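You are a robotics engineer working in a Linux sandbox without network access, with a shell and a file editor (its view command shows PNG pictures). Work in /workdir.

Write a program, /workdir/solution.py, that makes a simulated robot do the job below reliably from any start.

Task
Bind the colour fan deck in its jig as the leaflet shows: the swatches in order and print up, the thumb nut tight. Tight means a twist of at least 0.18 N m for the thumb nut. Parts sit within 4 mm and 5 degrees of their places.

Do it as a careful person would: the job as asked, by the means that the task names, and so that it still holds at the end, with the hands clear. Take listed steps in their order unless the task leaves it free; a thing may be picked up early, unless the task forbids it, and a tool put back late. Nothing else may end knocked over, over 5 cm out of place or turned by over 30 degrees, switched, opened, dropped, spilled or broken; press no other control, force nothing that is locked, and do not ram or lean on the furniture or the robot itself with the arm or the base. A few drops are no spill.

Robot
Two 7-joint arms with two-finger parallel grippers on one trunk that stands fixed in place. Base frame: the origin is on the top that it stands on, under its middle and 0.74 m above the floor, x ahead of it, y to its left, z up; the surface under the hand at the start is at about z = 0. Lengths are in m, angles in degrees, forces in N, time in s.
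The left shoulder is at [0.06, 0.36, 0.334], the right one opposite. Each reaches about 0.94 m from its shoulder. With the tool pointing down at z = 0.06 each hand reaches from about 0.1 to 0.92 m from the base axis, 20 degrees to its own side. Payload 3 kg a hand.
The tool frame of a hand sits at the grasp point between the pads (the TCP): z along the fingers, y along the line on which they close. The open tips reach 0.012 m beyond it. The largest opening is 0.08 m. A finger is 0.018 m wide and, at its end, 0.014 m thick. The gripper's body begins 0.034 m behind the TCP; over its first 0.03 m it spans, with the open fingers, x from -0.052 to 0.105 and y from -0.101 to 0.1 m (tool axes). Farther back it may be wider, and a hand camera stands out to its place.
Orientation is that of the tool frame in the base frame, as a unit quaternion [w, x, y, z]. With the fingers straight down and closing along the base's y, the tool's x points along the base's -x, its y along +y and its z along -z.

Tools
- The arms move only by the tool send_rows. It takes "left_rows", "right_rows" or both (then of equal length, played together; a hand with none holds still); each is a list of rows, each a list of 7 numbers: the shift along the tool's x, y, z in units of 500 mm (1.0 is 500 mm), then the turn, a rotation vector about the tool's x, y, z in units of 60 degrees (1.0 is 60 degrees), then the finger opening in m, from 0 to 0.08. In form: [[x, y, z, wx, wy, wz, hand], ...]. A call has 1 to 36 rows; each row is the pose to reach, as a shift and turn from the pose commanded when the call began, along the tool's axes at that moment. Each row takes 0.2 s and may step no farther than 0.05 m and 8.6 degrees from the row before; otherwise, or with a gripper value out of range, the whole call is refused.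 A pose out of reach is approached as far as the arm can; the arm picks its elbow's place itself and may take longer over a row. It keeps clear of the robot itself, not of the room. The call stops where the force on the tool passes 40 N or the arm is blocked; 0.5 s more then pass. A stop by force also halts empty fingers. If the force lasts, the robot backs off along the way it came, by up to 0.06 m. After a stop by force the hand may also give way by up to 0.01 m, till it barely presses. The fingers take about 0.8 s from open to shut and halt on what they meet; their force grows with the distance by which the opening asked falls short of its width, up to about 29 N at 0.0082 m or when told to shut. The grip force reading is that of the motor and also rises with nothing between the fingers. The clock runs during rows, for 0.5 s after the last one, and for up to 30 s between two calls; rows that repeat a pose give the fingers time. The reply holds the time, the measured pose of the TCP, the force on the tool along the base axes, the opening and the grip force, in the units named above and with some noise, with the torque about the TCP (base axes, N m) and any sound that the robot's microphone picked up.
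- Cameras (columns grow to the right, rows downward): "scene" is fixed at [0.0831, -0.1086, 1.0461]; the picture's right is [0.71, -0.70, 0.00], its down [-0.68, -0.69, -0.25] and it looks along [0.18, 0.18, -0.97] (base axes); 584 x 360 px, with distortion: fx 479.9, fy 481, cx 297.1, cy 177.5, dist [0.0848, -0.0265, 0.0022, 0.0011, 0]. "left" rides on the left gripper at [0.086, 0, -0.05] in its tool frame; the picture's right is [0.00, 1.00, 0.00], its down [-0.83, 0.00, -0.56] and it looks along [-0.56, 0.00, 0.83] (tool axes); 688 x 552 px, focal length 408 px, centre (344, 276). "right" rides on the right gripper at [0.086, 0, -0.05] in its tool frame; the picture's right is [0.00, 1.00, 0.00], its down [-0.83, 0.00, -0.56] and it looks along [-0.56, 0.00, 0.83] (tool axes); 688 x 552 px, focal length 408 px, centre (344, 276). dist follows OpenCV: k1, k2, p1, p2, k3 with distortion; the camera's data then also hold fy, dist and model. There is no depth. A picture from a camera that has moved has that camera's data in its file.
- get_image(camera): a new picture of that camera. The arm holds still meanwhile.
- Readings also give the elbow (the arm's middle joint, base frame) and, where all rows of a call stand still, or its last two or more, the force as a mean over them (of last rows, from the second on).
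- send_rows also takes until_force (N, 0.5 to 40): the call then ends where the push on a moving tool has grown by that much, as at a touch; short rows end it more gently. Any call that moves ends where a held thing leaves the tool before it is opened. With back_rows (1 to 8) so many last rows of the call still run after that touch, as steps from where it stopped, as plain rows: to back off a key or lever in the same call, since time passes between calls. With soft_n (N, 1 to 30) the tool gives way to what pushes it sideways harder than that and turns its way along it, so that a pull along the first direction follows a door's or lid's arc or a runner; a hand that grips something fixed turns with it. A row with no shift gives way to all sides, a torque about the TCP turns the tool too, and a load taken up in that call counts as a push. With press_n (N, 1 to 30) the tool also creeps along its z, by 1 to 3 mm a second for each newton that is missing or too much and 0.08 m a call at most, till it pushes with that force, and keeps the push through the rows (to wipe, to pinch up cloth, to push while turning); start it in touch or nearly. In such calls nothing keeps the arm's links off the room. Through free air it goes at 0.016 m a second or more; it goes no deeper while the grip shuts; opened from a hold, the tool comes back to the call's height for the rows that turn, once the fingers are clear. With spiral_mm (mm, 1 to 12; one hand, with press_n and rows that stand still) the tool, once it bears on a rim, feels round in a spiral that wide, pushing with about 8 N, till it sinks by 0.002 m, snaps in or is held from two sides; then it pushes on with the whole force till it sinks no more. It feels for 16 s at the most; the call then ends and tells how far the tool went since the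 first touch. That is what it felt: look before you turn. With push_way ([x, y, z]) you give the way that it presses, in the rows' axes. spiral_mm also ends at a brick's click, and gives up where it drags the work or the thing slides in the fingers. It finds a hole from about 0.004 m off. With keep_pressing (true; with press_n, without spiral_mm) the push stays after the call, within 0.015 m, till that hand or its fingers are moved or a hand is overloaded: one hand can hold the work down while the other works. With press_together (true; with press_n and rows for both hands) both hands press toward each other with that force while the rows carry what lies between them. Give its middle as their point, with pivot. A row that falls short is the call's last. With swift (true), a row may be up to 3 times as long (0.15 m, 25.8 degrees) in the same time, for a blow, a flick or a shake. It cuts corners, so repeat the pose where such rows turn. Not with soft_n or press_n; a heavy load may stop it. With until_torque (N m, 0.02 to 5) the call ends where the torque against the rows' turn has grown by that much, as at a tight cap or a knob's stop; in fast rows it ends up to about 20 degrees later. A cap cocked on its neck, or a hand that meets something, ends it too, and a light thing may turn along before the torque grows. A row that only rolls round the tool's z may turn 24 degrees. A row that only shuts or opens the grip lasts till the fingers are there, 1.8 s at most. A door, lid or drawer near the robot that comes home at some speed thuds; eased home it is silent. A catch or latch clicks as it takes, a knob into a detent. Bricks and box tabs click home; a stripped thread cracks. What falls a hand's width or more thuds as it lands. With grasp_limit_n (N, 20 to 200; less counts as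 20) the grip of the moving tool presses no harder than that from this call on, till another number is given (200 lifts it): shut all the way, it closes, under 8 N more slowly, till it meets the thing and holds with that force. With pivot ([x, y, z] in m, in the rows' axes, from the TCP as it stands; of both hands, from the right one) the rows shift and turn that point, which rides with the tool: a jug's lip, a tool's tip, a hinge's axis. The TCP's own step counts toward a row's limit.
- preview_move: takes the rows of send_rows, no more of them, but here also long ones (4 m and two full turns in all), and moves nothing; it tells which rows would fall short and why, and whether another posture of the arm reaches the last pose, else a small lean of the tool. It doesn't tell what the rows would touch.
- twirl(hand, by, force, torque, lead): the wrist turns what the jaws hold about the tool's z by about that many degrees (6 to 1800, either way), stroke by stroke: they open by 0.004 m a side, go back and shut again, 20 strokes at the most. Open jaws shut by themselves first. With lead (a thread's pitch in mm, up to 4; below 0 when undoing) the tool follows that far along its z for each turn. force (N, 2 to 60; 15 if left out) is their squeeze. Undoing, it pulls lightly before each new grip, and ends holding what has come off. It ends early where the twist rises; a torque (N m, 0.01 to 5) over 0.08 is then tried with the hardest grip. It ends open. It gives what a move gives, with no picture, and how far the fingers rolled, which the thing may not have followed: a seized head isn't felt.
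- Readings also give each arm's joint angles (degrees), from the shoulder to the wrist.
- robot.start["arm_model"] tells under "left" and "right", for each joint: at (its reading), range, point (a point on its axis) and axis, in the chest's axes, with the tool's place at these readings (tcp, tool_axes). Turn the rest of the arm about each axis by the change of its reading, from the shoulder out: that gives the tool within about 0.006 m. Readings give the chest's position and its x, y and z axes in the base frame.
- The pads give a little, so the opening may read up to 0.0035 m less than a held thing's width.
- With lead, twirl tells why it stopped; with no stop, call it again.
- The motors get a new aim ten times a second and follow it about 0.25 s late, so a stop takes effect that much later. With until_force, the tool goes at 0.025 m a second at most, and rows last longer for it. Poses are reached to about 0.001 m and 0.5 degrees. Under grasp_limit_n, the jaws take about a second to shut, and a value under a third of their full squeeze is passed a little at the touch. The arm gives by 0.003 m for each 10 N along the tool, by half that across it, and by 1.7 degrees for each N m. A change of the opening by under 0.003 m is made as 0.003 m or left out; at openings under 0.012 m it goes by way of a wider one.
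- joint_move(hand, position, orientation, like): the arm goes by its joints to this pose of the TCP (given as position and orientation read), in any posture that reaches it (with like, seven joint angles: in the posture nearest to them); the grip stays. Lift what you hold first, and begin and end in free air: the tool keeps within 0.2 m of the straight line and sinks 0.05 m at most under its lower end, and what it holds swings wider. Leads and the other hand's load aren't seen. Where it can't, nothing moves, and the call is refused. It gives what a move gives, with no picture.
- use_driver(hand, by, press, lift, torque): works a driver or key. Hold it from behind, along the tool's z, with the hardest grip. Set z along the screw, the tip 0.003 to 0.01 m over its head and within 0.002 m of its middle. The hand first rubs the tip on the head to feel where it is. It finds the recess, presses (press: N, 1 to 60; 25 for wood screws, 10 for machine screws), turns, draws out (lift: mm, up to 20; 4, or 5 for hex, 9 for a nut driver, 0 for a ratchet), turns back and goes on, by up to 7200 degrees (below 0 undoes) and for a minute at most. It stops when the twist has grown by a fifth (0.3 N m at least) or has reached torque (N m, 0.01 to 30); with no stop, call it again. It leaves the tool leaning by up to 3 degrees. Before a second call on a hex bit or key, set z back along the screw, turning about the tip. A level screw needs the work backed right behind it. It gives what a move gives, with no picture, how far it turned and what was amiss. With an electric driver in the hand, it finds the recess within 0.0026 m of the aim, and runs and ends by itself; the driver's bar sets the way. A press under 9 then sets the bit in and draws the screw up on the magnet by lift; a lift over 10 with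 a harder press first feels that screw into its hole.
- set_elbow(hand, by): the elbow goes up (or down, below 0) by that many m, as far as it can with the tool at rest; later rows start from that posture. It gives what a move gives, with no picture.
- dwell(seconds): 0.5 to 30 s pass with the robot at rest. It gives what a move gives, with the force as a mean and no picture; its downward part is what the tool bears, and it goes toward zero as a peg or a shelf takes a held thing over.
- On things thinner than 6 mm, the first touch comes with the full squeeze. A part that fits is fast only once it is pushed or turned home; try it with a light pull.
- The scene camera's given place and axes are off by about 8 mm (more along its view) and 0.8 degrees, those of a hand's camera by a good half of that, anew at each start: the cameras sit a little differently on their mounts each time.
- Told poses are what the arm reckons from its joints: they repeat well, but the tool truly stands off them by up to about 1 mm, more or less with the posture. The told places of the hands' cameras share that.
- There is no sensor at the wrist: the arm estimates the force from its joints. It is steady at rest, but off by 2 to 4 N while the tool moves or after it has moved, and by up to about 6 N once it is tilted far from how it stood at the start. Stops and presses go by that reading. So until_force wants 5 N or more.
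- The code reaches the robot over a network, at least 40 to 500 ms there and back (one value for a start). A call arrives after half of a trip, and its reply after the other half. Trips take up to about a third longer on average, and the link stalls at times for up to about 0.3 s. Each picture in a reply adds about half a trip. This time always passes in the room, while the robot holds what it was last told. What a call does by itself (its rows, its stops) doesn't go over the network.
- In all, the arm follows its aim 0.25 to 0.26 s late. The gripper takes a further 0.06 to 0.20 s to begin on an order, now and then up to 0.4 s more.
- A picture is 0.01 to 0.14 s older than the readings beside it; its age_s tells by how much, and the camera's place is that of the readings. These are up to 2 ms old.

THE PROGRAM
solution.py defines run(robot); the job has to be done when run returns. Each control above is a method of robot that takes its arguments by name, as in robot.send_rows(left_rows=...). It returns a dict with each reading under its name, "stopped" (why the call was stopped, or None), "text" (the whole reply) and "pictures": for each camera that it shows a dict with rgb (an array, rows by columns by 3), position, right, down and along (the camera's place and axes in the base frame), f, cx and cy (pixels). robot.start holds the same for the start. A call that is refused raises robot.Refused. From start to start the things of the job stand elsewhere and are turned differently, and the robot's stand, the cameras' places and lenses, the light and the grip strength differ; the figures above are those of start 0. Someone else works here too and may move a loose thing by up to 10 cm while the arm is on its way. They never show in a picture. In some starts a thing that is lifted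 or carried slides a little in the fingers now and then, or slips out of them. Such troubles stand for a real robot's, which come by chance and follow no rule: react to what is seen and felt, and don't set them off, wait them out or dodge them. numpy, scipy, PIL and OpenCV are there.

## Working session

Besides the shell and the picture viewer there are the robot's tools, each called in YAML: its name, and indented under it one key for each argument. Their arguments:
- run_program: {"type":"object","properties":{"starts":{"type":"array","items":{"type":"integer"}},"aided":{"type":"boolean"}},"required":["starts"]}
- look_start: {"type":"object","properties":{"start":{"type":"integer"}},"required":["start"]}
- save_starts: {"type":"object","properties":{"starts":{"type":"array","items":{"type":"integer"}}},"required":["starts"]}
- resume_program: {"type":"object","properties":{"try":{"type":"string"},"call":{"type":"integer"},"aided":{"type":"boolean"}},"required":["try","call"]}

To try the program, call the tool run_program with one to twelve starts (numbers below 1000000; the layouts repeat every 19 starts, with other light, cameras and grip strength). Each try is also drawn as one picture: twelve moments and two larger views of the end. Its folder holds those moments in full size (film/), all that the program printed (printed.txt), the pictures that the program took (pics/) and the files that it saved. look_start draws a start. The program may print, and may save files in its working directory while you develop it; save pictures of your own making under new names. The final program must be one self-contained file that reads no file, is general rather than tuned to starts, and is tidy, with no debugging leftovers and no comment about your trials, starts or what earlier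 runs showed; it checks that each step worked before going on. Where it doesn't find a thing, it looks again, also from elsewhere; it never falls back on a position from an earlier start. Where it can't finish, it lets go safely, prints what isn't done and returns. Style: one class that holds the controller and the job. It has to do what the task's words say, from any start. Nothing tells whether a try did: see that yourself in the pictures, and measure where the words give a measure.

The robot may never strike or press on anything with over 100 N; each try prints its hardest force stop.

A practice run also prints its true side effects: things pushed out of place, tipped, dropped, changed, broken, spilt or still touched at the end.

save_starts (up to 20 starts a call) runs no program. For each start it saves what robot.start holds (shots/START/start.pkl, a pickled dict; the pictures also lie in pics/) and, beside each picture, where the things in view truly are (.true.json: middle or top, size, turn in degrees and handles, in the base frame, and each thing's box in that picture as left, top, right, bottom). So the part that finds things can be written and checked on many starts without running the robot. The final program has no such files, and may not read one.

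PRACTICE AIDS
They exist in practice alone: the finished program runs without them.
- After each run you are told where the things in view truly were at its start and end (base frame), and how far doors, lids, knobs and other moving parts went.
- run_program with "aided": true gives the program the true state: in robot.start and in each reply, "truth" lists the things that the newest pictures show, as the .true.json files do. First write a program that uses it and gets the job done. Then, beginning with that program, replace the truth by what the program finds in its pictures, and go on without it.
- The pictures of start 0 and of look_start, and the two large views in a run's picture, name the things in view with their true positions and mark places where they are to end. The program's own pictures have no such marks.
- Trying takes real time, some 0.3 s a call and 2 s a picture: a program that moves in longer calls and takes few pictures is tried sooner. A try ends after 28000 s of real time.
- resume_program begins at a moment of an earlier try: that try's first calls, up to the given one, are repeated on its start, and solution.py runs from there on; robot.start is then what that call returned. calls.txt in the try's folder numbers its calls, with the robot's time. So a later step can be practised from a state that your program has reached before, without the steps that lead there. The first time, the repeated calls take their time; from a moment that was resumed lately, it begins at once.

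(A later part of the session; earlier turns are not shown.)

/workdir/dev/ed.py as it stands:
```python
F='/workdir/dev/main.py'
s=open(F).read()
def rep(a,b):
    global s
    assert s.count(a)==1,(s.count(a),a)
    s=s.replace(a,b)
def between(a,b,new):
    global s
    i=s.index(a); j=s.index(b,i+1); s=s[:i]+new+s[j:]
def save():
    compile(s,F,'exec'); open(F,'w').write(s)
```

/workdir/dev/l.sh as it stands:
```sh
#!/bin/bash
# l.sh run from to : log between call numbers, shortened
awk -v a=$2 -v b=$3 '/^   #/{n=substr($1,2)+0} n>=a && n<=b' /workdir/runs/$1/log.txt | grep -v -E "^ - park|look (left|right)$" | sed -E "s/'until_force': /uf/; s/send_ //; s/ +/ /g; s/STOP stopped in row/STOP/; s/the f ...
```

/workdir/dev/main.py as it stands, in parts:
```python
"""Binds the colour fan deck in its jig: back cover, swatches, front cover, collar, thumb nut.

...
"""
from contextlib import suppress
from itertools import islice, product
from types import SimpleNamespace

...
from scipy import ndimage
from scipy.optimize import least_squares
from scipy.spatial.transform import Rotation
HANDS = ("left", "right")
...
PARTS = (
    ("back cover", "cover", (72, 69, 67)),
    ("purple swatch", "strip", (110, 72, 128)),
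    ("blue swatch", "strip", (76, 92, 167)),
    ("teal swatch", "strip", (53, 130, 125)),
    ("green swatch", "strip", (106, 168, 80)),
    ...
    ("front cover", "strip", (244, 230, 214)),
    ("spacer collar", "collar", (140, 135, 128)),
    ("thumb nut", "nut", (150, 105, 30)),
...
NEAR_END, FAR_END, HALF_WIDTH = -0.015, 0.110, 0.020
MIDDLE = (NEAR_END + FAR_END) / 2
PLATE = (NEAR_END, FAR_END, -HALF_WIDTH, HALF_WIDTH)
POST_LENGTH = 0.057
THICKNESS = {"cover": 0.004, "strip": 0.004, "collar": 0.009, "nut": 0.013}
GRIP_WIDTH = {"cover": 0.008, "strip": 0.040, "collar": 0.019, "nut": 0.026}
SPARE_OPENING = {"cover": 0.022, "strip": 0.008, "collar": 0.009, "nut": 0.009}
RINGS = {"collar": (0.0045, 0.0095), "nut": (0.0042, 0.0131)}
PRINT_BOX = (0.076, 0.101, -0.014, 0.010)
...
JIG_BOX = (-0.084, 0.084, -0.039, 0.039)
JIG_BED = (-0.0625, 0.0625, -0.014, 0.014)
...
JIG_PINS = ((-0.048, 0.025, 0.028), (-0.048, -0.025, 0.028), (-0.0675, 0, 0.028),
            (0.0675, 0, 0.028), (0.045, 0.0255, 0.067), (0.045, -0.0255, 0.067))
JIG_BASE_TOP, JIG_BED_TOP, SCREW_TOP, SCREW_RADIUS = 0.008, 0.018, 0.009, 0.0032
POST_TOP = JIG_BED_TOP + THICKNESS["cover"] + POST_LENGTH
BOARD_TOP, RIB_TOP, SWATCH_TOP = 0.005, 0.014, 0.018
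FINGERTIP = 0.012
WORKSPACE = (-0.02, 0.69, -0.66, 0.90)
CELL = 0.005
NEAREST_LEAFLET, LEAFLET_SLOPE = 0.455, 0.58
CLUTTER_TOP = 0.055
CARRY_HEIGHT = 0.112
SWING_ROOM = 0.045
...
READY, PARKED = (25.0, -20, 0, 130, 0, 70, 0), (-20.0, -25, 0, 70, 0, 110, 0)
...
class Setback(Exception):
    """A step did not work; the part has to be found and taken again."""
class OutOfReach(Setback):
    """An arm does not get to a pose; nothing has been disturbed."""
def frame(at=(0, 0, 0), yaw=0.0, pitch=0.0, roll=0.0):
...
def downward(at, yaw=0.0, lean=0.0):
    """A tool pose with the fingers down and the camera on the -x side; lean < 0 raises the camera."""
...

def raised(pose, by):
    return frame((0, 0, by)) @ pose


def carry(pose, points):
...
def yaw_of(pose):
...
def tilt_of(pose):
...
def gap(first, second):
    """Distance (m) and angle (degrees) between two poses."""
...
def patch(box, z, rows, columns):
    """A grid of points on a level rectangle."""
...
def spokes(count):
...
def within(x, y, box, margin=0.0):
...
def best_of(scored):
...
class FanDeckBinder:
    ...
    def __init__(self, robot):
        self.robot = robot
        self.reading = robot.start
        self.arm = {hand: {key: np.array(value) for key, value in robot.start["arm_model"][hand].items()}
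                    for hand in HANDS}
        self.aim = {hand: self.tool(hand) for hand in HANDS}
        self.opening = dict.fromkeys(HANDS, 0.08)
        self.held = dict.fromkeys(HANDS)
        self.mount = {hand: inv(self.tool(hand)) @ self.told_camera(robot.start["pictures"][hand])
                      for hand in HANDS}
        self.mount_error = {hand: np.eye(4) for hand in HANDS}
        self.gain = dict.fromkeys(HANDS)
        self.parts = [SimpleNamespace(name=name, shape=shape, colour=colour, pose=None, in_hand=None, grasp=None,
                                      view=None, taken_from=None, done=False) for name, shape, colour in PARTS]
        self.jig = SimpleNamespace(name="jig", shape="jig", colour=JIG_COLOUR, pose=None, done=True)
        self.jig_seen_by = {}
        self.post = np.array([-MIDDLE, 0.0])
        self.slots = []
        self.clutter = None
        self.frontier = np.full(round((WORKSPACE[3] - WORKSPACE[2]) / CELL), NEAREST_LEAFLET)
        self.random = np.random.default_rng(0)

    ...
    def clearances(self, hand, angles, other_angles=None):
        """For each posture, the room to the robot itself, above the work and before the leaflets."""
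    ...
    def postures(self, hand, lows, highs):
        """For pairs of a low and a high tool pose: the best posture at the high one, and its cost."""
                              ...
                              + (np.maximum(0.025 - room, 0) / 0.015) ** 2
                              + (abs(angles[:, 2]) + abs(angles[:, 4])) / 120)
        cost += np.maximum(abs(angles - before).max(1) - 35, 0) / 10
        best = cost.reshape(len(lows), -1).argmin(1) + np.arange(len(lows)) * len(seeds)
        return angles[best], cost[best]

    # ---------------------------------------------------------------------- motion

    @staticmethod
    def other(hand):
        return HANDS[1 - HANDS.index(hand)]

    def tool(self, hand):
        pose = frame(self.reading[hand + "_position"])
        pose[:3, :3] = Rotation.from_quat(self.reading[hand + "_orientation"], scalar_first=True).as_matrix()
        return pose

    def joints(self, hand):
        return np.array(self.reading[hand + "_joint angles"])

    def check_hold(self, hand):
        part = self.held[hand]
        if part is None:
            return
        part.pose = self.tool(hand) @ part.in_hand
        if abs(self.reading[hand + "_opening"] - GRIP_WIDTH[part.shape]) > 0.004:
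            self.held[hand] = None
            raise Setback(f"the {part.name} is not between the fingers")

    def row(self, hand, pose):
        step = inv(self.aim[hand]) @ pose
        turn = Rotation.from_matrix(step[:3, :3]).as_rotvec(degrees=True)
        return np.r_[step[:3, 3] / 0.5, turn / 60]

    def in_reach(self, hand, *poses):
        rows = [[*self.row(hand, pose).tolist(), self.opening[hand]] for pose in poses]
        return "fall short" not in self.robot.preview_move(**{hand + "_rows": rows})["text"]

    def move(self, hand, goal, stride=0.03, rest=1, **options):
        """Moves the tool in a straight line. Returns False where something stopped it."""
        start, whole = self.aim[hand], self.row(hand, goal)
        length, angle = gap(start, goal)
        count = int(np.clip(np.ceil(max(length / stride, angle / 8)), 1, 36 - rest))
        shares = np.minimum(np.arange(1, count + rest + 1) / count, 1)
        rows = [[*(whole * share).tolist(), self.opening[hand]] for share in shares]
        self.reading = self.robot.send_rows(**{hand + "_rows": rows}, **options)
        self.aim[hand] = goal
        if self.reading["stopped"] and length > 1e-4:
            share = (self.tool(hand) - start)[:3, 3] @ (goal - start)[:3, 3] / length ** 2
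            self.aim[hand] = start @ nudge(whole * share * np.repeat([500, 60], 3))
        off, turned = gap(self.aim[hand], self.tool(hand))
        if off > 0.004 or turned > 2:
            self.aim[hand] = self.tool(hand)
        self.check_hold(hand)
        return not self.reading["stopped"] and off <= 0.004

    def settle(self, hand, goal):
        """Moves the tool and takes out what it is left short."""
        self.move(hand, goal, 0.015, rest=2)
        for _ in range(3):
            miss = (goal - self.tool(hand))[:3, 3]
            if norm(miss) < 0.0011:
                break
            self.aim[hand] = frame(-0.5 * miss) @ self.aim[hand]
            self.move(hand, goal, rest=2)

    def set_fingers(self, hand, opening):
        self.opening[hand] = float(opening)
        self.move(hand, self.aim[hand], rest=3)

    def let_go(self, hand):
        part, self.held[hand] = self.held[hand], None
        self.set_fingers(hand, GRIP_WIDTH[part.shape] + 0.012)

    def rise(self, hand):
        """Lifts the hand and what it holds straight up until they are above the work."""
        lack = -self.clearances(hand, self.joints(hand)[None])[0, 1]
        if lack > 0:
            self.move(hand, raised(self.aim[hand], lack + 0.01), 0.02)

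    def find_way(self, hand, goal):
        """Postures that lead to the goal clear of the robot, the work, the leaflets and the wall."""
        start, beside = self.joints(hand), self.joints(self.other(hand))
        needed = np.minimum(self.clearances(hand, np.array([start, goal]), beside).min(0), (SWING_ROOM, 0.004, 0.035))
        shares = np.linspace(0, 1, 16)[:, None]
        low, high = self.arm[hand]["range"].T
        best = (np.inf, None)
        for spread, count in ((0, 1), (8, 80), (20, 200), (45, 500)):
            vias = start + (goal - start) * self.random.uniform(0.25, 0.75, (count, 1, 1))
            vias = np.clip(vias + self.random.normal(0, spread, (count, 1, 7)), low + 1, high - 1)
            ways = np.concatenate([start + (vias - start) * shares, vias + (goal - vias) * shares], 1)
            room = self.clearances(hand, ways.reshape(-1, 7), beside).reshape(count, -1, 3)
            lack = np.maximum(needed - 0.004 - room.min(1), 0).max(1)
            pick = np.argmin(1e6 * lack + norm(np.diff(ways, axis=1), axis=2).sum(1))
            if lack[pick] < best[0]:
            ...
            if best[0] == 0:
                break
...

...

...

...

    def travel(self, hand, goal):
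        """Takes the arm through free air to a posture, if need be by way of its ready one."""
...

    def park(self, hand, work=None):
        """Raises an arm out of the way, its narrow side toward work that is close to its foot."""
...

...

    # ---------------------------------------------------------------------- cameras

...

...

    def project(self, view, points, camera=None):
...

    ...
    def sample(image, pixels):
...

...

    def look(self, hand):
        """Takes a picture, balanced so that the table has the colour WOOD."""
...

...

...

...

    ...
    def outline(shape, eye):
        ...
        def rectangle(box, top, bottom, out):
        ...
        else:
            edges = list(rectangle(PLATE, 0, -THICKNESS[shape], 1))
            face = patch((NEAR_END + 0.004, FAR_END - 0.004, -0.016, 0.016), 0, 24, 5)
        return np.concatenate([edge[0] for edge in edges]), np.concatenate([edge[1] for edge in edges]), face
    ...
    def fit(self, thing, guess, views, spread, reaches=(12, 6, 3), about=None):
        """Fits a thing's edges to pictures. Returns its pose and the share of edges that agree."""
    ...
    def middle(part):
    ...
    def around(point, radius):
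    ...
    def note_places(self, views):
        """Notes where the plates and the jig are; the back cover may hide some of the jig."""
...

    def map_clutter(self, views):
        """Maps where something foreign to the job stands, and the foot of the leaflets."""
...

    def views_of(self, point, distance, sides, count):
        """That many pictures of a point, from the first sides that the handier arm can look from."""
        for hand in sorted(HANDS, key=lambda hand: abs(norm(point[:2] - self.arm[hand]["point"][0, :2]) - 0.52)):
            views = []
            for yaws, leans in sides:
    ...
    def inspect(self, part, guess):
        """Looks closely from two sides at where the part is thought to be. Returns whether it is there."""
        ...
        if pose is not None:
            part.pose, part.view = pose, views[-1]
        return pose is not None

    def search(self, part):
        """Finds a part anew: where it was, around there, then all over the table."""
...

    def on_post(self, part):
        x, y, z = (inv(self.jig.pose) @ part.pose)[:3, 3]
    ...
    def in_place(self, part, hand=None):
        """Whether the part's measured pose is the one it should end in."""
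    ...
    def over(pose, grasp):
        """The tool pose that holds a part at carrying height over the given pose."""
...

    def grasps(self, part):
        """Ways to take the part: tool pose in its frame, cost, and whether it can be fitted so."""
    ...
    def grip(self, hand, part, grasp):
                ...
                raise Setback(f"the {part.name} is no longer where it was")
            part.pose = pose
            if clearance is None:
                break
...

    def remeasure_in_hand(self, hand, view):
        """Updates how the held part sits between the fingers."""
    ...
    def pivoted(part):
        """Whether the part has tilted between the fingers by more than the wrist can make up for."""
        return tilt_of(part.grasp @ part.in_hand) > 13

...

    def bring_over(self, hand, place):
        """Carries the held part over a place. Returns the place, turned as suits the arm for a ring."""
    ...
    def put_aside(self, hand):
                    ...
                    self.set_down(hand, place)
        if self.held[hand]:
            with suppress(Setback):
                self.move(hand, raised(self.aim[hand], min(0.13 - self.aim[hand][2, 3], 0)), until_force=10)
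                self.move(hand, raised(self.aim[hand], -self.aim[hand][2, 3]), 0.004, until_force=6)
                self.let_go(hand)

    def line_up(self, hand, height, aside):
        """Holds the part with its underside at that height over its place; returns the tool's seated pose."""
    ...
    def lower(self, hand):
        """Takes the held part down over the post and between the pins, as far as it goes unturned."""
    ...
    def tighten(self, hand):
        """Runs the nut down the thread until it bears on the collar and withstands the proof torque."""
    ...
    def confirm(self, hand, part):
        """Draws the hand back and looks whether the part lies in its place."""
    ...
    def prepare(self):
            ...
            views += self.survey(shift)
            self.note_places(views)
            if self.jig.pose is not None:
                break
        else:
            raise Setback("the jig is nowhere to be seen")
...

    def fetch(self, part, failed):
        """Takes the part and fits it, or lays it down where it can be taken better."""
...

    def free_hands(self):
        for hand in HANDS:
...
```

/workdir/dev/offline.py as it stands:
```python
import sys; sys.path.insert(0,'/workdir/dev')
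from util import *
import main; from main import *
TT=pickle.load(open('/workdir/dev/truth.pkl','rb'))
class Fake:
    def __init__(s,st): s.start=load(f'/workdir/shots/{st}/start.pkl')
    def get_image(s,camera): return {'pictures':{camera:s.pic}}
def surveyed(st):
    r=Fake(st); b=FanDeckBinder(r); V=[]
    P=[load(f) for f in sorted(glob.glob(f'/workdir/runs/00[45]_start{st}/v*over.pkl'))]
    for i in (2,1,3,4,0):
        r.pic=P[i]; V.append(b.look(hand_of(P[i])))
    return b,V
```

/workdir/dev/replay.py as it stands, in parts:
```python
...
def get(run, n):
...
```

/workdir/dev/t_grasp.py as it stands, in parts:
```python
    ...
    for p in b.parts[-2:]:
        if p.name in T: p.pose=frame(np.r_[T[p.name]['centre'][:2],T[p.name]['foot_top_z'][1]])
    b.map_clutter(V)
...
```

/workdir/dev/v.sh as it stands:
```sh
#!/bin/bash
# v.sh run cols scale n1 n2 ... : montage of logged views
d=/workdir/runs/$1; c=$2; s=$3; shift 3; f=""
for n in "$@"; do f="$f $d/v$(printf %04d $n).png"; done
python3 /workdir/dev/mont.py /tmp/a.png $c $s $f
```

```bash
cd /workdir/dev; cat x_body.py | head -50; grep -l -i "body\|touch" ../runs/*/printed.txt ../runs/*/log.txt 2>/dev/null | head; cat x_touch.py | head -30
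```

```text
def _resumed(self):
    hand = "right"
    self.opening[hand] = 0.052
    seat = self.seat(self.parts[1], hand)
    for along, lean in ((0.022, 0), (0.03, 0), (0.038, 0), (0.056, 0), (0.065, 0), (0.072, 0), (0.038, -10), (0.038, -20), (0.056, -20), (0.038, 10), (0.056, 10)):
        low = frame((*carry(seat, (along, 0, 0))[:2], 0.027)) @ downward((0, 0, 0), 0, lean)
        self.move(hand, raised(low, 0.06), rest=2)
        ok = self.move(hand, low, 0.003, until_force=6)
        _log("BODY", along, lean, ok, self.tool(hand)[2, 3])
        self.move(hand, raised(low, 0.06), rest=0)
    for along in (0.015, 0.025, 0.035, 0.045, 0.055):
        low = frame((*carry(seat, (-along, 0, 0))[:2], 0.027)) @ downward((0, 0, 0), 0, 0)
        self.opening[hand] = 0.08
        self.move(hand, raised(self.aim[hand], 0.03), rest=0)
        self.move(hand, raised(low, 0.06), rest=2)
        ok = self.move(hand, low, 0.003, until_force=6)
        _log("BODY", -along, ok, self.tool(hand)[2, 3])
        self.move(hand, raised(low, 0.06), rest=0)
../runs/006_start0/log.txt
../runs/010_start0/log.txt
../runs/010_start19/log.txt
../runs/012_start0/log.txt
../runs/017_start1/log.txt
../runs/019_start4/log.txt
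../runs/022_start0/log.txt
def _run(self):
    self.prepare()
    for hand, k in (("right", 2), ("right", 6), ("left", 6), ("left", 2)):
        part = self.parts[k]
        g = downward((0.084, 0, 0.012))
        self.go_above(hand, [part.pose @ g], [raised(part.pose @ g, 0.07)])
        self.opening[hand] = 0.0
        self.move(hand, self.aim[hand], rest=3)
        V = [self.look(hand)]
        part.pose = self.fit(part, part.pose, V, FLAT)[0]
        self.move(hand, raised(part.pose @ g, 0.008), 0.01, rest=3)
        V = [self.look(hand)]
        part.pose = self.fit(part, part.pose, V, (5, 5, 5, 1, 1, 3))[0]
        for h in (0.004, 0.003, 0.002, 0.001, 0, -0.001, -0.002, -0.003, -0.004, -0.005):
            self.move(hand, raised(part.pose @ g, h), rest=3)
            _log("TOUCH", hand, k, h, "tip above fitted top %.1f" % ((self.tool(hand)[2, 3] - 0.012 - carry(part.pose, (0.084, 0, 0))[2]) * 1000), "tip z %.1f" % (self.tool(hand)[2, 3] * 1000 - 12), self.reading[hand + "_force"])
            if self.reading[hand + "_force"][2] > 7: break
        self.move(hand, raised(part.pose @ g, 0.07))
FanDeckBinder.run = _run
```

```bash
cd /workdir/runs; grep -h BODY */log.txt; cd ../dev; ls ../runs/023_start10/v*.png | sed -n '18,22p'; ./v.sh 023_start10 3 0.62 $(ls ../runs/023_start10/v*.png | sed -n '18,20p' | sed -E 's/.*v0*([0-9]+).png/\1/'); ./l.sh 023_start10 60 85 200 | grep -E "fit back" | tail -3
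```

```text
BODY 0.022 0 True 0.0268
BODY 0.03 0 True 0.0272
BODY 0.038 0 True 0.0267
BODY 0.056 0 True 0.0271
BODY 0.065 0 True 0.0273
BODY 0.072 0 True 0.0273
BODY 0.038 -10 True 0.0274
BODY 0.038 -20 True 0.027
BODY 0.056 -20 True 0.0271
BODY 0.038 10 True 0.0272
BODY 0.056 10 True 0.0271
BODY -0.015 False 0.045
BODY -0.025 True 0.0271
BODY -0.035 False 0.034
BODY -0.045 False 0.0341
BODY -0.055 False 0.0339
../runs/023_start10/v0073.png
../runs/023_start10/v0077.png
../runs/023_start10/v0081.png
../runs/023_start10/v0086.png
../runs/023_start10/v0090.png
 fit back cover v[73, 77] [162.0 -268.2 10.0 | 33.0 -10.9 -7.6] share 0.79 moved 18.6 mm 24.2 deg T [ 7.6 -0.8 -28. ]
 fit back cover v[73, 77] [162.0 -268.2 9.9 | 33.0 -11.0 -7.6] share 0.79 moved 5.4 mm 8.3 deg T [ 7.6 -0.8 -28. ]
 fit back cover v[81] [163.5 -267.0 18.0 | 33.2 -0.0 -0.0] share 0.73 moved 2.6 mm 1.8 deg T [ 9.2 1. -29. ]
```

View /tmp/a.png

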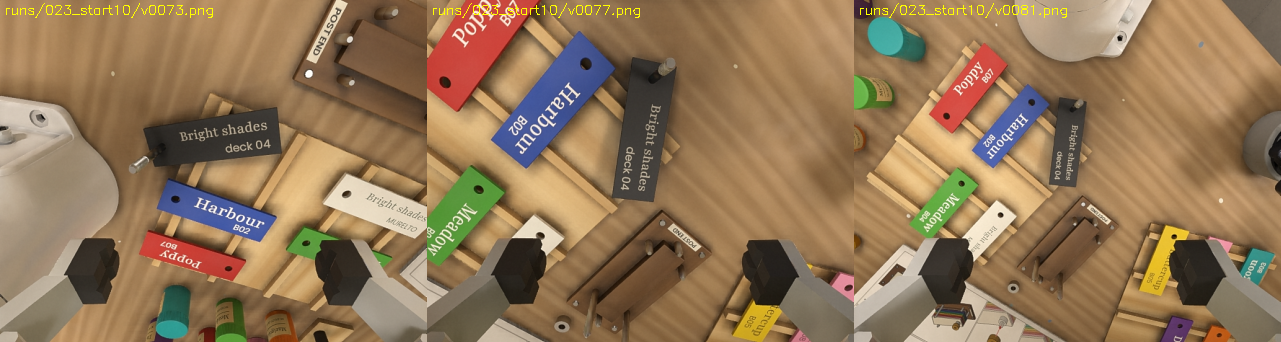

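```bash
cd /workdir/dev; cat replay.py | head -40; cat > t.py <<'E'
from replay import *
from offline import TT
b,v=get('023_start7',129)
ims=[]
for run,n,st,key in (('023_start10',81,10,'ribbed drying board -3'),('023_start10',77,10,'ribbed drying board -3')):
    b,v=get(run,n); t=TT[st][key]
    pose=frame((*t['centre'][:2],0),t['yaw']+90)
    for z in (0.014,0.005):
        pts=patch((-.15,.15,-.13,.13),z,301,261)
        im=b.sample(v.rgb,b.project(v,carry(pose,pts)).reshape(301,261,2))
        im=cv2.resize(np.uint8(np.clip(im,0,255))[...,::-1],None,fx=2,fy=2)
        if z==0.014:
            prof=im[:,400:450].mean((1,2)); d=np.gradient(prof); print([(round((i/2-150),1),int(d[i])) for i in range(1,600) if abs(d[i])>3 and abs(d[i])>=max(abs(d[i-1]),abs(d[i+1]))])
            for i in range(0,600,20): cv2.line(im,(0,i),(12 if i%100 else 25,i),(0,0,255)); cv2.line(im,(i,0),(i,12 if (i-60)%100 else 25),(0,0,255))
            ims.append(im)
cv2.imwrite('/tmp/a.png',np.hstack(ims))
for st in range(19):
    T=TT[st]; print(st,[(k[:5],T[k]['foot_top_z'][0]) for k in ('thumb nut','spacer collar','back cover') if T[k]['foot_top_z'][0]>0.002],end='; ')
E
python3 t.py
```

```text
import sys, zlib, pickle, glob; sys.path.insert(0,'/workdir/dev')
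import numpy as np, cv2
import main; from main import *
from mont import mont
np.set_printoptions(suppress=True, linewidth=200, precision=3)
def P(pose):
    e = Rotation.from_matrix(pose[:3, :3]).as_euler("ZYX", degrees=True)
    return "[%.1f %.1f %.1f | %.1f %.1f %.1f]" % (*(pose[:3, 3] * 1000), *e)
def get(run, n):
    d,st,T=pickle.load(open(f'/workdir/runs/{run}/v{n:04d}.pkl','rb'))
    b=FanDeckBinder.__new__(FanDeckBinder); b.__dict__.update(pickle.loads(zlib.decompress(st))); b.T=T
    v=SimpleNamespace(**d); v.rgb=np.float32(cv2.imread(f'/workdir/runs/{run}/v{n:04d}.png')[...,::-1])*b.gain[v.hand]
    v.clear=np.float32(np.unpackbits(v.clear)[:v.rgb.shape[0]*v.rgb.shape[1]].reshape(v.rgb.shape[:2]))
    return b,v
def views(run, *ns): return [get(run,n)[1] for n in ns]
def numbers(run): return sorted(int(f[-8:-4]) for f in glob.glob(f'/workdir/runs/{run}/v????.pkl'))
def state(run,n):
    b=FanDeckBinder.__new__(FanDeckBinder); b.__dict__.update(pickle.loads(zlib.decompress(open(f'/workdir/runs/{run}/state{n:04d}.bin','rb').read()))); return b
def draw(b,v,items,scale=2,reach=3,crop=None):
    im=cv2.resize(np.uint8(np.clip(v.rgb,0,255))[...,::-1],None,fx=scale,fy=scale,interpolation=cv2.INTER_CUBIC).copy(); allp=[]
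    for thing,pose in items:
        pts=b.outline(thing.shape,(inv(pose)@b.camera(v))[:3,3])[0]
        px=(b.project(v,carry(pose,pts))+.5)*scale-.5; allp.append(px)
        for p in px: cv2.circle(im,tuple(np.int32(p*8)),8,(0,255,0),-1,cv2.LINE_AA,3)
        e=b.find_edges(thing,pose,v,b.visible(thing,v),reach)
        if e is not None:
            for p in (e.pixels+.5)*scale-.5: cv2.circle(im,tuple(np.int32(p*8)),8,(0,0,255),-1,cv2.LINE_AA,3)
    if crop:
        c=np.concatenate(allp).mean(0).astype(int); im=cv2.copyMakeBorder(im,crop,crop,crop,crop,0)[c[1]:c[1]+2*crop,c[0]:c[0]+2*crop]
    return im
[(-140.0, -3), (-133.0, -3), (-127.5, 7), (-125.5, -4), (-121.0, -3), (-119.0, 3), (-115.0, -4), (-111.0, 3), (-101.0, 6), (-90.5, 3), (-88.5, -4), (-85.5, 3), (-82.5, 3), (-81.0, -6), (-51.0, -3), (-47.5, -9), (-45.5, 27), (-36.0, -13), (-32.5, 4), (-29.5, 3), (13.5, -5), (17.5, -3), (20.5, 24), (32.0, -13), (38.0, 6), (40.5, 9), (58.5, -8), (60.5, 6), (62.0, -4), (64.0, 5), (66.5, -5), (68.0, 4), (72.0, -5), (74.0, 7), (75.5, -5), (81.0, 5), (83.0, -7), (85.0, 8), (87.0, -5), (88.5, 5), (90.5, -7), (92.5, 5), (98.5, -3), (104.5, -5), (106.5, 4), (108.5, -4), (112.5, -3), (115.5, -3), (116.5, 3), (118.5, -18), (122.0, -4)]
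[(-127.0, 5), (-125.0, -4), (-122.0, -3), (-118.5, 3), (-100.5, 5), (-94.5, 3), (-87.0, -3), (-84.5, 3), (-82.5, -3), (-81.0, 6), (-79.5, -5), (-51.5, -4), (-48.5, -7), (-45.0, 27), (-35.5, -8), (-34.0, 3), (-31.5, 3), (11.5, -6), (17.5, -3), (19.5, 24), (22.5, 21), (33.0, -13), (38.5, 5), (43.5, -8), (51.0, -16)]
0 [('thumb', 0.005), ('back ', 0.007)]; 1 []; 2 [('back ', 0.009)]; 3 [('thumb', 0.005)]; 4 [('back ', 0.008)]; 5 []; 6 [('back ', 0.014)]; 7 [('space', 0.005)]; 8 [('back ', 0.008)]; 9 []; 10 []; 11 []; 12 [('thumb', 0.005)]; 13 []; 14 []; 15 [('back ', 0.014)]; 16 [('thumb', 0.005), ('back ', 0.004)]; 17 []; 18 []; 
```

View /tmp/a.png

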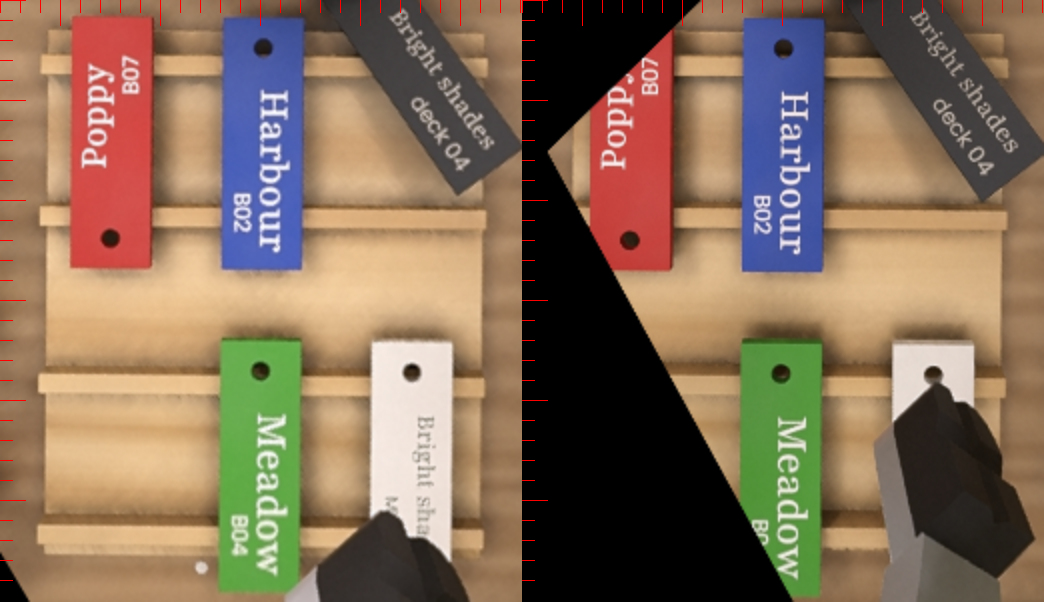

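```bash
cd /workdir/dev; cp main.py main_v1.py; python3 - <<'E'
from ed import *
rep("from scipy.optimize import least_squares","from scipy.optimize import least_squares, linprog")
rep("from contextlib import suppress\n","from contextlib import suppress\nfrom functools import cache\n")
rep('''GRIP_WIDTH = {"cover": 0.008, "strip": 0.040, "collar": 0.019, "nut": 0.026}
SPARE_OPENING = {"cover": 0.022, "strip": 0.008, "collar": 0.009, "nut": 0.009}
''','')
rep("POST_LENGTH = 0.057\n","POST_LENGTH, POST_WIDTH = 0.057, 0.008\n")
rep('''RINGS = {"collar"''','''BALANCE = {"cover": 0.025, "strip": MIDDLE, "collar": 0.0, "nut": 0.0}
RINGS = {"collar"''')
rep('''BOARD_TOP, RIB_TOP''','''BOARD_BOX = (-0.135, 0.135, -0.112, 0.112)
BOARD_RIBS = tuple((x - 0.005, x + 0.005, *BOARD_BOX[2:]) for x in (-0.118, -0.042, 0.042, 0.118))
BOARD_SLOTS = tuple(product((-0.08, 0.08), (-0.075, 0, 0.075), [0]))
BOARD_TOP, RIB_TOP''')
rep("CELL = 0.005\n","CELL, GRAIN = 0.005, 0.00125\n")
rep("CLUTTER_TOP = 0.055","CLUTTER_TOP = 0.053\nBLOCKED = 4.0")
rep("        self.slots = []\n","        self.boards = []\n")
rep('''pose=None, in_hand=None, grasp=None,
                                      view=None, taken_from=None, done=False) for name, shape, colour in PARTS]''','''pose=None, in_hand=None, grasp=None,
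                                      done=False) for name, shape, colour in PARTS]''')
rep("GRIP_WIDTH[part.shape]) > 0.004","part.grasp.width) > 0.004")
rep("self.set_fingers(hand, GRIP_WIDTH[part.shape] + 0.012)","self.set_fingers(hand, part.grasp.width + 0.012)")
rep('''def raised(pose, by):''','''def overturned(pose):
    """A plate's pose with its faces swapped."""
    return pose @ frame((0, 0, -THICKNESS["strip"]), roll=180)


def raised(pose, by):''')

between('''    def park(self, hand, work=None):''','''    # ---------------------------------------------------------------------- cameras''','''    def park(self, hand, beside=None):
        """Raises an arm out of the way, turned aside where the other arm's posture needs that."""
        now = self.joints(hand)
        options = np.array([(turn, *PARKED[1:]) for turn in (PARKED[0], 0, -45, 20, -70, 40)])
        if abs(now - PARKED)[1:].max() < 15:
            options = np.r_[[now], options]
        room = self.clearances(hand, options, beside)[:, 0]
        self.travel(hand, options[np.argmax(room > min(room.max() - 0.004, SWING_ROOM))])

    def go_above(self, hand, lows, highs, penalties=0.0):
        """Goes to the easiest of the high poses from which its low one is in reach; returns which."""
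        angles, cost = self.postures(hand, lows, highs)
        cost = cost + penalties + abs(angles - self.joints(hand)).max(1) / 300
        for pick in np.argsort(cost)[:min(4, np.isfinite(cost).sum())]:
            with suppress(OutOfReach):
                self.park(self.other(hand), angles[pick])
                self.travel(hand, angles[pick])
                if lows is highs or self.in_reach(hand, highs[pick], lows[pick]):
                    return pick
        raise OutOfReach(f"the {hand} arm does not reach")

''')

# plates seen from below
rep('''            edges = list(rectangle(PLATE, 0, -THICKNESS[shape], 1))
            face = patch((NEAR_END + 0.004, FAR_END - 0.004, -0.016, 0.016), 0, 24, 5)''','''            near, far = (0, -THICKNESS[shape])[::1 if eye[2] > 0 else -1]
            edges = list(rectangle(PLATE, near, far, 1))
            face = patch((NEAR_END + 0.004, FAR_END - 0.004, -0.016, 0.016), near, 24, 5)''')

rep('''    def map_clutter(self, views):''','''    def find_boards(self):
        """Places the two drying boards by the rows in which the strips lie on them."""
        strips = [frame(self.middle(part) * (1, 1, 0), yaw_of(part.pose))
                  for part in self.parts if part.shape == "strip" and part.pose is not None]

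        def fits(board, strip):
            return max(0.012 - norm(carry(board, BOARD_SLOTS) - strip[:3, 3], axis=1).min(), 0)

        while strips and len(self.boards) < 2:
            self.boards.append(max((strip @ frame(slot) for strip in strips for slot in BOARD_SLOTS),
                                   key=lambda board: sum(fits(board, strip) for strip in strips)))
            strips = [strip for strip in strips if not fits(self.boards[-1], strip)]

    def map_clutter(self, views):''')
rep('''        self.note_places(views)
        self.map_clutter(views)
''','''        self.note_places(views)
        self.find_boards()
        self.map_clutter(views)
''')

between('''    @staticmethod
    def on_ribs(part):''','''    def on_post(''','')
between('''    def grasps(self, part):''','''    def remeasure_in_hand(''','''    @staticmethod
    def grasp(along, yaw, lean, width, depth, cost=0.0, direct=False, top=0.0, spare=0.008):
        """A way to hold a part, the fingertips so deep below its top; with a direct one it can be fitted."""
        tip = FINGERTIP * np.cos(np.radians(lean)) + 0.007 * abs(np.sin(np.radians(lean)))
        return SimpleNamespace(pose=downward((along, 0, top - depth + tip), yaw, lean), width=width, depth=depth,
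                               opening=width + spare, lean=lean, cost=cost, direct=direct)

    def grasps(self, part):
        thickness = THICKNESS[part.shape]
        if part.shape in RINGS:
            return [self.grasp(0, yaw, lean, 2 * RINGS[part.shape][1], thickness - 0.0015, abs(lean) / 8, lean > -30)
                    for yaw in range(0, 360, 15) for lean in (0, 10, -18, -35)]
        by_edges = product((-0.004, 0.01, 0.027, 0.034, 0.042, 0.051, 0.06, 0.068, 0.085, 0.1), (0, 180),
                           (0, -10, -20, -35, 10, 20), (thickness + 0.003, thickness - 0.0006))
        grasps = [self.grasp(along, yaw, lean, 2 * HALF_WIDTH, depth,
                             abs(along - 0.042) / 0.02 + (abs(lean) / 12 if depth > thickness else 1.5 + abs(lean) / 5),
                             yaw == 0 and -30 < lean < 15 and 0.02 < along < 0.07)
                  for along, yaw, lean, depth in by_edges
                  if part.shape == "strip" or (along > 0.055 and (lean >= 0 if yaw else lean <= 0))]
        if part.shape == "cover":
            grasps += [self.grasp(0, yaw, lean, POST_WIDTH, 0.019, abs(lean) / 15 + 0.3 * abs(np.sin(np.radians(yaw))),
                                  True, POST_LENGTH, 0.022) for yaw in range(0, 360, 30) for lean in (0, 20, -20, -40)]
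        return grasps

    @staticmethod
    @cache
    def surface(shape, step):
        """Points all over those faces of a shape that may be uppermost."""
        def square(x, y, half):
            return x - half, x + half, y - half, y + half

        if shape == "board":
            faces = [(BOARD_BOX, BOARD_TOP)] + [(rib, RIB_TOP) for rib in BOARD_RIBS]
        elif shape == "jig":
            faces = [(JIG_BOX, JIG_BASE_TOP), (JIG_BED, JIG_BED_TOP)]
            faces += [(square(x, y, 0.004), top) for x, y, top in JIG_PINS]
        else:
            box = square(0, 0, RINGS[shape][1]) if shape in RINGS else PLATE
            faces = [(box, 0), (box, -THICKNESS[shape])]
            if shape == "cover":
                faces += [(square(0, 0, POST_WIDTH / 2), z) for z in np.arange(POST_LENGTH, 0, -step)]
        points = np.concatenate([patch(box, z, *np.int32(np.diff(box)[::2] / step) + 2) for box, z in faces])
        return points[norm(points[:, :2], axis=1) < RINGS[shape][1]] if shape in RINGS else points

    def terrain(self, without=None):
        """A function that tells how high the things on the table stand at given places."""
        def cells(points):
            index = np.int32((points[..., :2] - WORKSPACE[::2] + CELL / 2) / GRAIN)
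            return tuple(np.moveaxis(np.clip(index, 0, np.subtract(heights.shape, 1)), -1, 0))

        heights = np.kron(self.clutter, np.ones((round(CELL / GRAIN),) * 2))
        things = [(thing.shape, thing.pose) for thing in [self.jig] + self.parts
                  if thing is not without and thing.pose is not None]
        for shape, pose in things + [("board", board) for board in self.boards]:
            points = carry(pose, self.surface(shape, GRAIN / 1.5))
            np.maximum.at(heights, cells(points), points[:, 2])
        return lambda points: heights[cells(points)]

    @staticmethod
    @cache
    def hand_shell(width, opening):
        """The undersides of the hand and its fingers, each with the overlap that counts as blocked."""
        def fingers(margin):
            one = np.r_[patch((-0.008 - margin, 0.008 + margin, width / 2 + 0.002, opening / 2 + 0.013 + margin),
                              FINGERTIP, 6, 6),
                        patch((-0.01 - margin, 0.01 + margin, width / 2, opening / 2 + 0.024 + margin), -0.012, 6, 8)]
            return np.r_[one, one * (1, -1, 1)]

        body = np.r_[patch((-0.02, 0.02, -0.104, 0.104), -0.031, 7, 32),
                     patch((-0.033, 0.033, -0.104, 0.104), -0.055, 11, 32),
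                     patch((-0.055, -0.03, -0.028, 0.028), -0.042, 5, 9),
                     patch((0.072, 0.108, -0.021, 0.021), -0.033, 7, 8)]
        return (body, 0.005), (fingers(0), 0.0015), (fingers(0.003), 0.08)

    def crowding(self, heights, tool, grasp):
        """A cost for how far the open hand in this pose reaches into the things around."""
        cost = 0.0
        for points, limit in self.hand_shell(grasp.width, grasp.opening):
            points = carry(tool, points)
            cost += BLOCKED * np.sqrt(max((heights(points) - points[:, 2]).max(), 0) / limit)
        return cost

    def resting(self, part, pose, heights):
        """The pose in which the part comes to rest when it is laid down level at that place."""
        level = frame((*pose[:2, 3], 0), yaw_of(pose))
        under = self.surface(part.shape, 0.004) * (1, 1, 0)
        along, across, z = linprog((BALANCE[part.shape], 0, 1), -under - (0, 0, 1), -heights(carry(level, under)),
                                   bounds=(-1, 1)).x
        pitch, roll = np.degrees(np.arctan((-along, across)))
        return level @ frame((0, 0, z), 0, pitch, roll) @ frame((0, 0, THICKNESS[part.shape]))

    def effort(self, hand, pose, grasps):
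        """For each grasp, the cost of the arm's posture with the part in this pose."""
        return self.postures(hand, [pose @ grasp.pose for grasp in grasps],
                             [self.over(pose, grasp.pose) for grasp in grasps])[1]

    def fitting_cost(self, hand, part, grasps, heights):
        """For each grasp, the cost of bringing the part to its place with it."""
        seat = self.seat(part)
        cost = self.effort(hand, seat, grasps)
        cost += [self.crowding(heights, raised(seat, 0.004) @ grasp.pose, grasp) if grasp.direct else np.inf
                 for grasp in grasps]
        return cost

    def choose_grasp(self, part, tried):
        """The best hand and grasp, and whether it serves for fitting; None where the fingers have no room."""
        heights, grasps, options = self.terrain(part), self.grasps(part), []
        face_down = part.shape == "strip" and part.pose[2, 2] < 0
        for grasp in grasps:
            if face_down:
                grasp.pose, grasp.direct = overturned(np.eye(4)) @ grasp.pose, False
            grasp.crowding = self.crowding(heights, part.pose @ grasp.pose, grasp)
        grasps = [grasp for grasp in grasps if grasp.crowding < BLOCKED and tilt_of(part.pose @ grasp.pose) > 125]
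        for hand in HANDS if grasps else ():
            cost = self.effort(hand, part.pose, grasps) + [grasp.cost + grasp.crowding for grasp in grasps]
            for tool in [tool for used, tool in tried if used == hand]:
                alike = [gap(part.pose @ grasp.pose, tool) for grasp in grasps]
                cost += [3 * (off < 0.012 and turn < 17) for off, turn in alike]
            if part.shape in RINGS:
                onward = np.array([0 if grasp.direct else np.inf for grasp in grasps])
            else:
                onward = self.fitting_cost(hand, part, grasps, heights)
            cost += np.minimum(onward + self.awkwardness(hand, part), REGRASP) + 0.3 * (self.tool(hand)[2, 3] > 0.5)
            pick = cost.argmin()
            options.append(((hand, grasps[pick], onward[pick] + self.awkwardness(hand, part) < REGRASP), -cost[pick]))
        return best_of([(None, -1e6)] + options)[0]

    def awkwardness(self, hand, part):
        """What it costs this arm to hold a ring over the post, however it is turned."""
        upright = [grasp for grasp in self.grasps(part) if grasp.lean == 0]
        return self.effort(hand, self.seat(part), upright[::3]).min() if part.shape in RINGS else 0.0

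    def free_places(self, part):
        """Poses in which the part can be laid on a board, and the cost of taking it from there."""
        heights, places, costs = self.terrain(part), [], []
        plain = sorted((grasp for grasp in self.grasps(part) if grasp.direct), key=lambda grasp: grasp.cost)[:24:2]
        onward = {hand: self.fitting_cost(hand, part, plain, heights) for hand in HANDS}
        for board, slot in product(self.boards, BOARD_SLOTS):
            if part.shape in RINGS:
                turns = [frame((0, 0, BOARD_TOP + THICKNESS[part.shape]), yaw) for yaw in (0, 180)]
            else:
                turns = [frame(yaw=yaw) @ frame((-MIDDLE, 0, SWATCH_TOP)) for yaw in (0, 180)]
            for place in board @ frame(slot) @ turns:
                under = carry(place, self.surface(part.shape, 0.004))
                if heights(under).max() < under[:, 2].min() + 0.001:
                    cost = min((self.effort(hand, place, plain) + onward[hand]).min() for hand in HANDS)
                    places.append(place)
                    costs.append(min(cost, 20) + self.crowding(heights, place @ part.grasp.pose, part.grasp))
        return places, np.array(costs)

    def choose_shift(self, part):
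        """The shift along the table that brings the part to where the fingers have room."""
        heights = self.terrain(part)
        body = self.surface(part.shape, 0.004)
        body = carry(part.pose, body + 0.1 * (body.mean(0) - body) * (0.3, 1, 0))
        body = body[heights(body) < body[:, 2] + 0.002]
        plain = [grasp for grasp in self.grasps(part) if grasp.lean == 0]
        feet = [arm["point"][0, :2] for arm in self.arm.values()]
        options = []
        for way in carry(frame(yaw=yaw_of(part.pose)), spokes(24)):
            path = body + np.arange(1, 31)[:, None, None] * 0.005 * way
            snags = np.maximum.accumulate((heights(path) > path[..., 2] + 0.002).sum(1))
            for steps in (4, 7, 10, 16, 22, 30):
                if snags[steps - 1] and steps > 4:
                    break
                shift = steps * 0.005 * way
                place = self.resting(part, frame(shift) @ part.pose, heights)
                cost = min(grasp.cost / 3 + self.crowding(heights, place @ grasp.pose, grasp) for grasp in plain)
                cost += 4 * np.sqrt(snags[steps - 1]) + steps / 10 + tilt_of(place) / 10 + self.random.uniform(0, 0.5)
                cost += 60 * max(0.24 - norm((self.middle(part) + shift)[:2] - feet, axis=1).min(), 0)
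                # A part that stands on edge is to fall on its back.
                options.append((shift, -cost - 6 * (abs(part.pose[2, 2]) < 0.45) * (part.pose[:3, 2] @ way)))
        return best_of(options)[0]

    # ---------------------------------------------------------------------- handling

    def drag(self, part):
        """Slides or tips a part that cannot be gripped toward a freer place, under the shut fingertips."""
        shift, heights = self.choose_shift(part), self.terrain(part)
        shift *= 0.05 / max(norm(shift), 0.05)
        body, shut = carry(part.pose, self.surface(part.shape, 0.002)), self.grasp(0, 0, 0, 0, 0, spare=0)
        tools, penalties = [], []
        for offset, yaw, lean in product((0,) if part.shape in RINGS else (0, -0.025, 0.025, 0.05),
                                         range(0, 360, 30), (0, -30, 15)):
            tool = downward(carry(part.pose, (BALANCE[part.shape] + offset, 0, 0)), yaw_of(part.pose) + yaw, lean)
            x, y, z = carry(inv(tool), body).T
            tools.append(tool @ frame((0, 0, z[within(x, y, (-0.008, 0.008, -0.013, 0.013))].min() - FINGERTIP)))
            penalties.append(abs(offset) / 0.012 + abs(lean) / 15 + 200 * (tools[-1] - tool)[2, 3] + max(
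                self.crowding(heights, frame(share * shift) @ tools[-1], shut) for share in (0, 0.3, 0.6, 1)))
        for hand in self.by_handiness(self.middle(part)):
            with suppress(OutOfReach):
                tool = tools[self.go_above(hand, tools, [raised(tool, 0.13 - tool[2, 3]) for tool in tools], penalties)]
                break
        else:
            raise OutOfReach(f"no arm gets at the {part.name}")
        self.set_fingers(hand, 0.0)
        if self.move(hand, raised(tool, 0.008), 0.005, until_force=8):
            self.move(hand, raised(tool, -0.004), 0.002, until_force=5)
            self.move(hand, frame(shift) @ self.aim[hand], 0.002, press_n=6, push_way=(-tool[2, :3]).tolist())
        self.aim[hand] = self.tool(hand)
        self.move(hand, raised(self.aim[hand], 0.02), 0.005)
        self.rise(hand)

    def grip(self, hand, part, grasp):
        """Comes down on the part, watching it on the way, and shuts the fingers on it."""
        self.opening[hand] = grasp.opening
        self.move(hand, self.aim[hand], rest=2)
        spread = (5, 5, 2, 0.5, 0.5, 0.01) if part.shape in RINGS else (5, 5, 3, 1.5, 1.5, 3)
        views, expected = [], part.pose
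        for clearance in (grasp.depth + 0.012, 0.0, None):
            views.append(self.look(hand))
            pose, share = self.fit(part, part.pose, views[-1:], spread, (20, 10, 5, 3))
            if len(views) > 1:
                together, agreeing = self.fit(part, part.pose, views, spread, (10, 5, 3))
                pose = together if agreeing > 0.8 * share else pose
            if share < 0.5 or gap(pose, expected)[0] > 0.008 or gap(pose, expected)[1] > 8:
                raise Setback(f"the {part.name} is no longer where it was")
            part.pose = pose
            if clearance is None:
                break
            if not clearance:
                self.settle(hand, part.pose @ grasp.pose @ frame((0, 0, -grasp.depth - 0.007)))
            goal = part.pose @ grasp.pose @ frame((0, 0, -clearance))
            if not self.move(hand, goal, 0.005, until_force=8):
                if gap(goal, self.tool(hand))[0] > min(grasp.depth / 2, 0.004):
                    raise Setback(f"something is in the way beside the {part.name}")
                self.move(hand, raised(self.aim[hand], 0.0005))
        if gap(part.pose @ grasp.pose, views[-1].tool)[0] > 0.005:
            raise Setback(f"the {part.name} has shifted under the hand")
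        self.shut_on(hand, part, grasp)

    def shut_on(self, hand, part, grasp):
        in_hand = inv(self.tool(hand)) @ part.pose
        self.set_fingers(hand, 0.0)
        if abs(self.reading[hand + "_opening"] - grasp.width) > 0.004:
            self.set_fingers(hand, grasp.opening)
            raise Setback(f"the fingers have missed the {part.name}")
        self.held[hand], part.in_hand, part.grasp = part, in_hand, grasp

    def lift(self, hand):
        """Lifts the held part to carrying height; one that hangs on the post is levelled first."""
        part = self.held[hand]
        if self.on_post(part):
            level = frame(part.pose[:3, 3], yaw_of(part.pose), 0, 180 * (part.pose[2, 2] < 0))
            self.move(hand, level @ inv(part.in_hand), 0.003)
        self.move(hand, raised(self.aim[hand], 0.02), 0.005, rest=0)
        self.move(hand, self.over(part.pose, inv(part.in_hand)), 0.02, rest=0)

    def hand_over(self, giver):
        """Passes a strip that is held by its back to the other hand, which takes it from the print side."""
        part, taker = self.held[giver], self.other(giver)
        along = 0.068 if inv(part.in_hand)[0, 3] < MIDDLE else 0.027
        grasp, back = self.grasp(along, 0, 0, 2 * HALF_WIDTH, 0.008, spare=0.02), frame((0, 0, -0.12))
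        places = [frame((x, 0, 0.32), 0, pitch, -90 if taker == "left" else 90) @ frame((-MIDDLE, 0, 0))
                  for x in (0.4, 0.48) for pitch in range(0, 360, 45)]
        offers, takes = [place @ inv(part.in_hand) for place in places], [place @ grasp.pose for place in places]
        giving, cost = self.postures(giver, offers, offers)
        taking, more = self.postures(taker, takes, [take @ back for take in takes])
        pick = np.argmin(cost + more)
        self.travel(giver, giving[pick])
        self.travel(taker, taking[pick])
        self.settle(giver, offers[pick])
        self.remeasure_in_hand(giver, self.look(giver))
        self.opening[taker] = grasp.opening
        self.settle(taker, part.pose @ grasp.pose @ frame((0, 0, -0.03)))
        seen, share = self.fit(part, part.pose, [self.look(taker)], (3, 3, 1.5, 1, 1, 2), (20, 10, 5, 3))
        part.pose = seen if share > 0.6 else part.pose
        try:
            self.move(taker, part.pose @ grasp.pose, 0.004, until_force=9)
            self.shut_on(taker, part, grasp)
            self.let_go(giver)
        finally:
            idle = taker if self.held[taker] is None else giver
            self.move(idle, self.aim[idle] @ back, 0.01)
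        return taker

''')
rep("return tilt_of(part.grasp @ part.in_hand) > 13","return tilt_of(part.grasp.pose @ part.in_hand) > 13")
rep("BLOCKED = 4.0","BLOCKED, REGRASP = 4.0, 6.0")
between('''    def bring_over(self, hand, place):''','''    def line_up(''','''    def bring_over(self, hand, places, penalties):
        """Carries the held part over the easiest of these places, and returns that one."""
        grasp = inv(self.held[hand].in_hand)
        pick = self.go_above(hand, [place @ grasp for place in places], [self.over(place, grasp) for place in places],
                             penalties)
        self.move(hand, self.aim[hand])
        return places[pick]

    def bring_to_jig(self, hand):
        """Carries the held part over its place; a ring is turned so that the camera sees the jig's label."""
        part, heights = self.held[hand], self.terrain(self.held[hand])
        places = [self.seat(part, hand) @ frame(yaw=yaw) for yaw in range(0, 360, 20 if part.shape in RINGS else 360)]
        tools = [place @ inv(part.in_hand) for place in places]
        self.bring_over(hand, places, [tool[0, 0] + self.crowding(heights, tool, part.grasp) for tool in tools])

    def put_aside(self, hand):
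        """Lays the held part down on a free place of a board, or else right below."""
        part = self.held[hand]
        places, penalties = self.free_places(part)
        try:
            if not places:
                raise OutOfReach("the boards are full")
            place = self.bring_over(hand, places, penalties)
            self.remeasure_in_hand(hand, self.look(hand))
            # A part that has tilted far in the fingers is levelled by what it is laid on.
            tool = place @ (part.grasp.pose if self.pivoted(part) else inv(part.in_hand))
        except OutOfReach:
            tool = raised(self.aim[hand], FINGERTIP - self.aim[hand][2, 3])
        if self.move(hand, raised(tool, 0.004), 0.004, until_force=12):
            self.move(hand, raised(tool, -0.001), 0.001, until_force=6)
        self.let_go(hand)
        self.rise(hand)

''')
rep('''        for hand in sorted(HANDS, key=lambda hand: abs(norm(point[:2] - self.arm[hand]["point"][0, :2]) - 0.52)):
''','''        for hand in self.by_handiness(point):
''')
rep('''    def views_of(''','''    def by_handiness(self, point):
        return sorted(HANDS, key=lambda hand: abs(norm(point[:2] - self.arm[hand]["point"][0, :2]) - 0.52))

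    def views_of(''')
between('''    def fetch(self, part, failed):''','''    def free_hands(''','''    def take(self, part, tried):
        """Grips the part. Returns the hand and whether the grasp serves for fitting, or None twice."""
        for _ in range(6):
            choice = self.choose_grasp(part, tried)
            if choice is None:
                break
            hand, grasp, direct = choice
            tried.append((hand, part.pose @ grasp.pose))
            with suppress(OutOfReach):
                self.go_above(hand, [part.pose @ grasp.pose], [self.over(part.pose, grasp.pose)])
                self.grip(hand, part, grasp)
                tried.clear()
                return hand, direct
        return None, None

    def fetch(self, part, tried):
        """Takes the part and fits it, or else brings it to where it can be taken better."""
        hand, direct = self.take(part, tried) if len(tried) < 3 or self.on_post(part) else (None, None)
        if hand is None:
            tried.clear()
            return self.drag(part)
        if part.shape != "nut" or not self.on_post(part):
            self.lift(hand)
            if not direct:
                return self.put_aside(self.hand_over(hand) if part.pose[2, 2] < 0 else hand)
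            self.bring_to_jig(hand)
            self.lower(hand)
        if part.shape == "nut":
            self.tighten(hand)
        else:
            self.let_go(hand)
        return self.confirm(hand, part)

    def install(self, part):
        """Brings one part to its place, finding it anew after each setback."""
        tried, lost = [], part.pose is None
        for attempt in range(16):
            try:
                needs_close_look = attempt or part.shape != "strip"
                if lost or (needs_close_look and not self.inspect(part, part.pose)):
                    self.search(part)
                part.done, lost = part.shape != "nut" and self.in_place(part), False
                if not part.done:
                    self.fetch(part, tried)
            except Setback as setback:
                if part.pose is None:
                    raise
                print(f"Trying again: {setback}.")
                self.free_hands()
                lost = True
            if part.done:
                return
        raise Setback(f"the {part.name} could not be fitted")

''')
rep('''            if self.held[hand]:
                self.put_aside(hand)
            elif self.opening[hand] == 0:''','''            if self.held[hand]:
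                with suppress(Setback):
                    self.put_aside(hand)
            if self.opening[hand] == 0:
                self.held[hand] = None''')
rep("            part.pose, part.view = pose, views[-1]\n","            part.pose = pose\n")
save()
E
grep -n "GRIP_WIDTH\|SPARE_OPEN\|on_ribs\|\.view\b\|slots\|taken_from" main.py; grep -rl "" ../runs/011_start0/*.pkl 2>/dev/null | wc -l; ls ../runs/013_start4 | head -5; ls ../runs/011_start0 | head
```

```text
629:        return ((self.project(edges.view, carry(pose, edges.points), camera) - edges.pixels) * edges.across).sum(1)
692:            return np.concatenate([self.misfit(edges, pose, edges.view.told @ mount) for edges in found]
88
calls.txt
film
film.png
log.txt
pics
calls.txt
film
film.png
log.txt
pics
printed.txt
solution.py
state0058.bin
state0095.bin
state0143.bin
```

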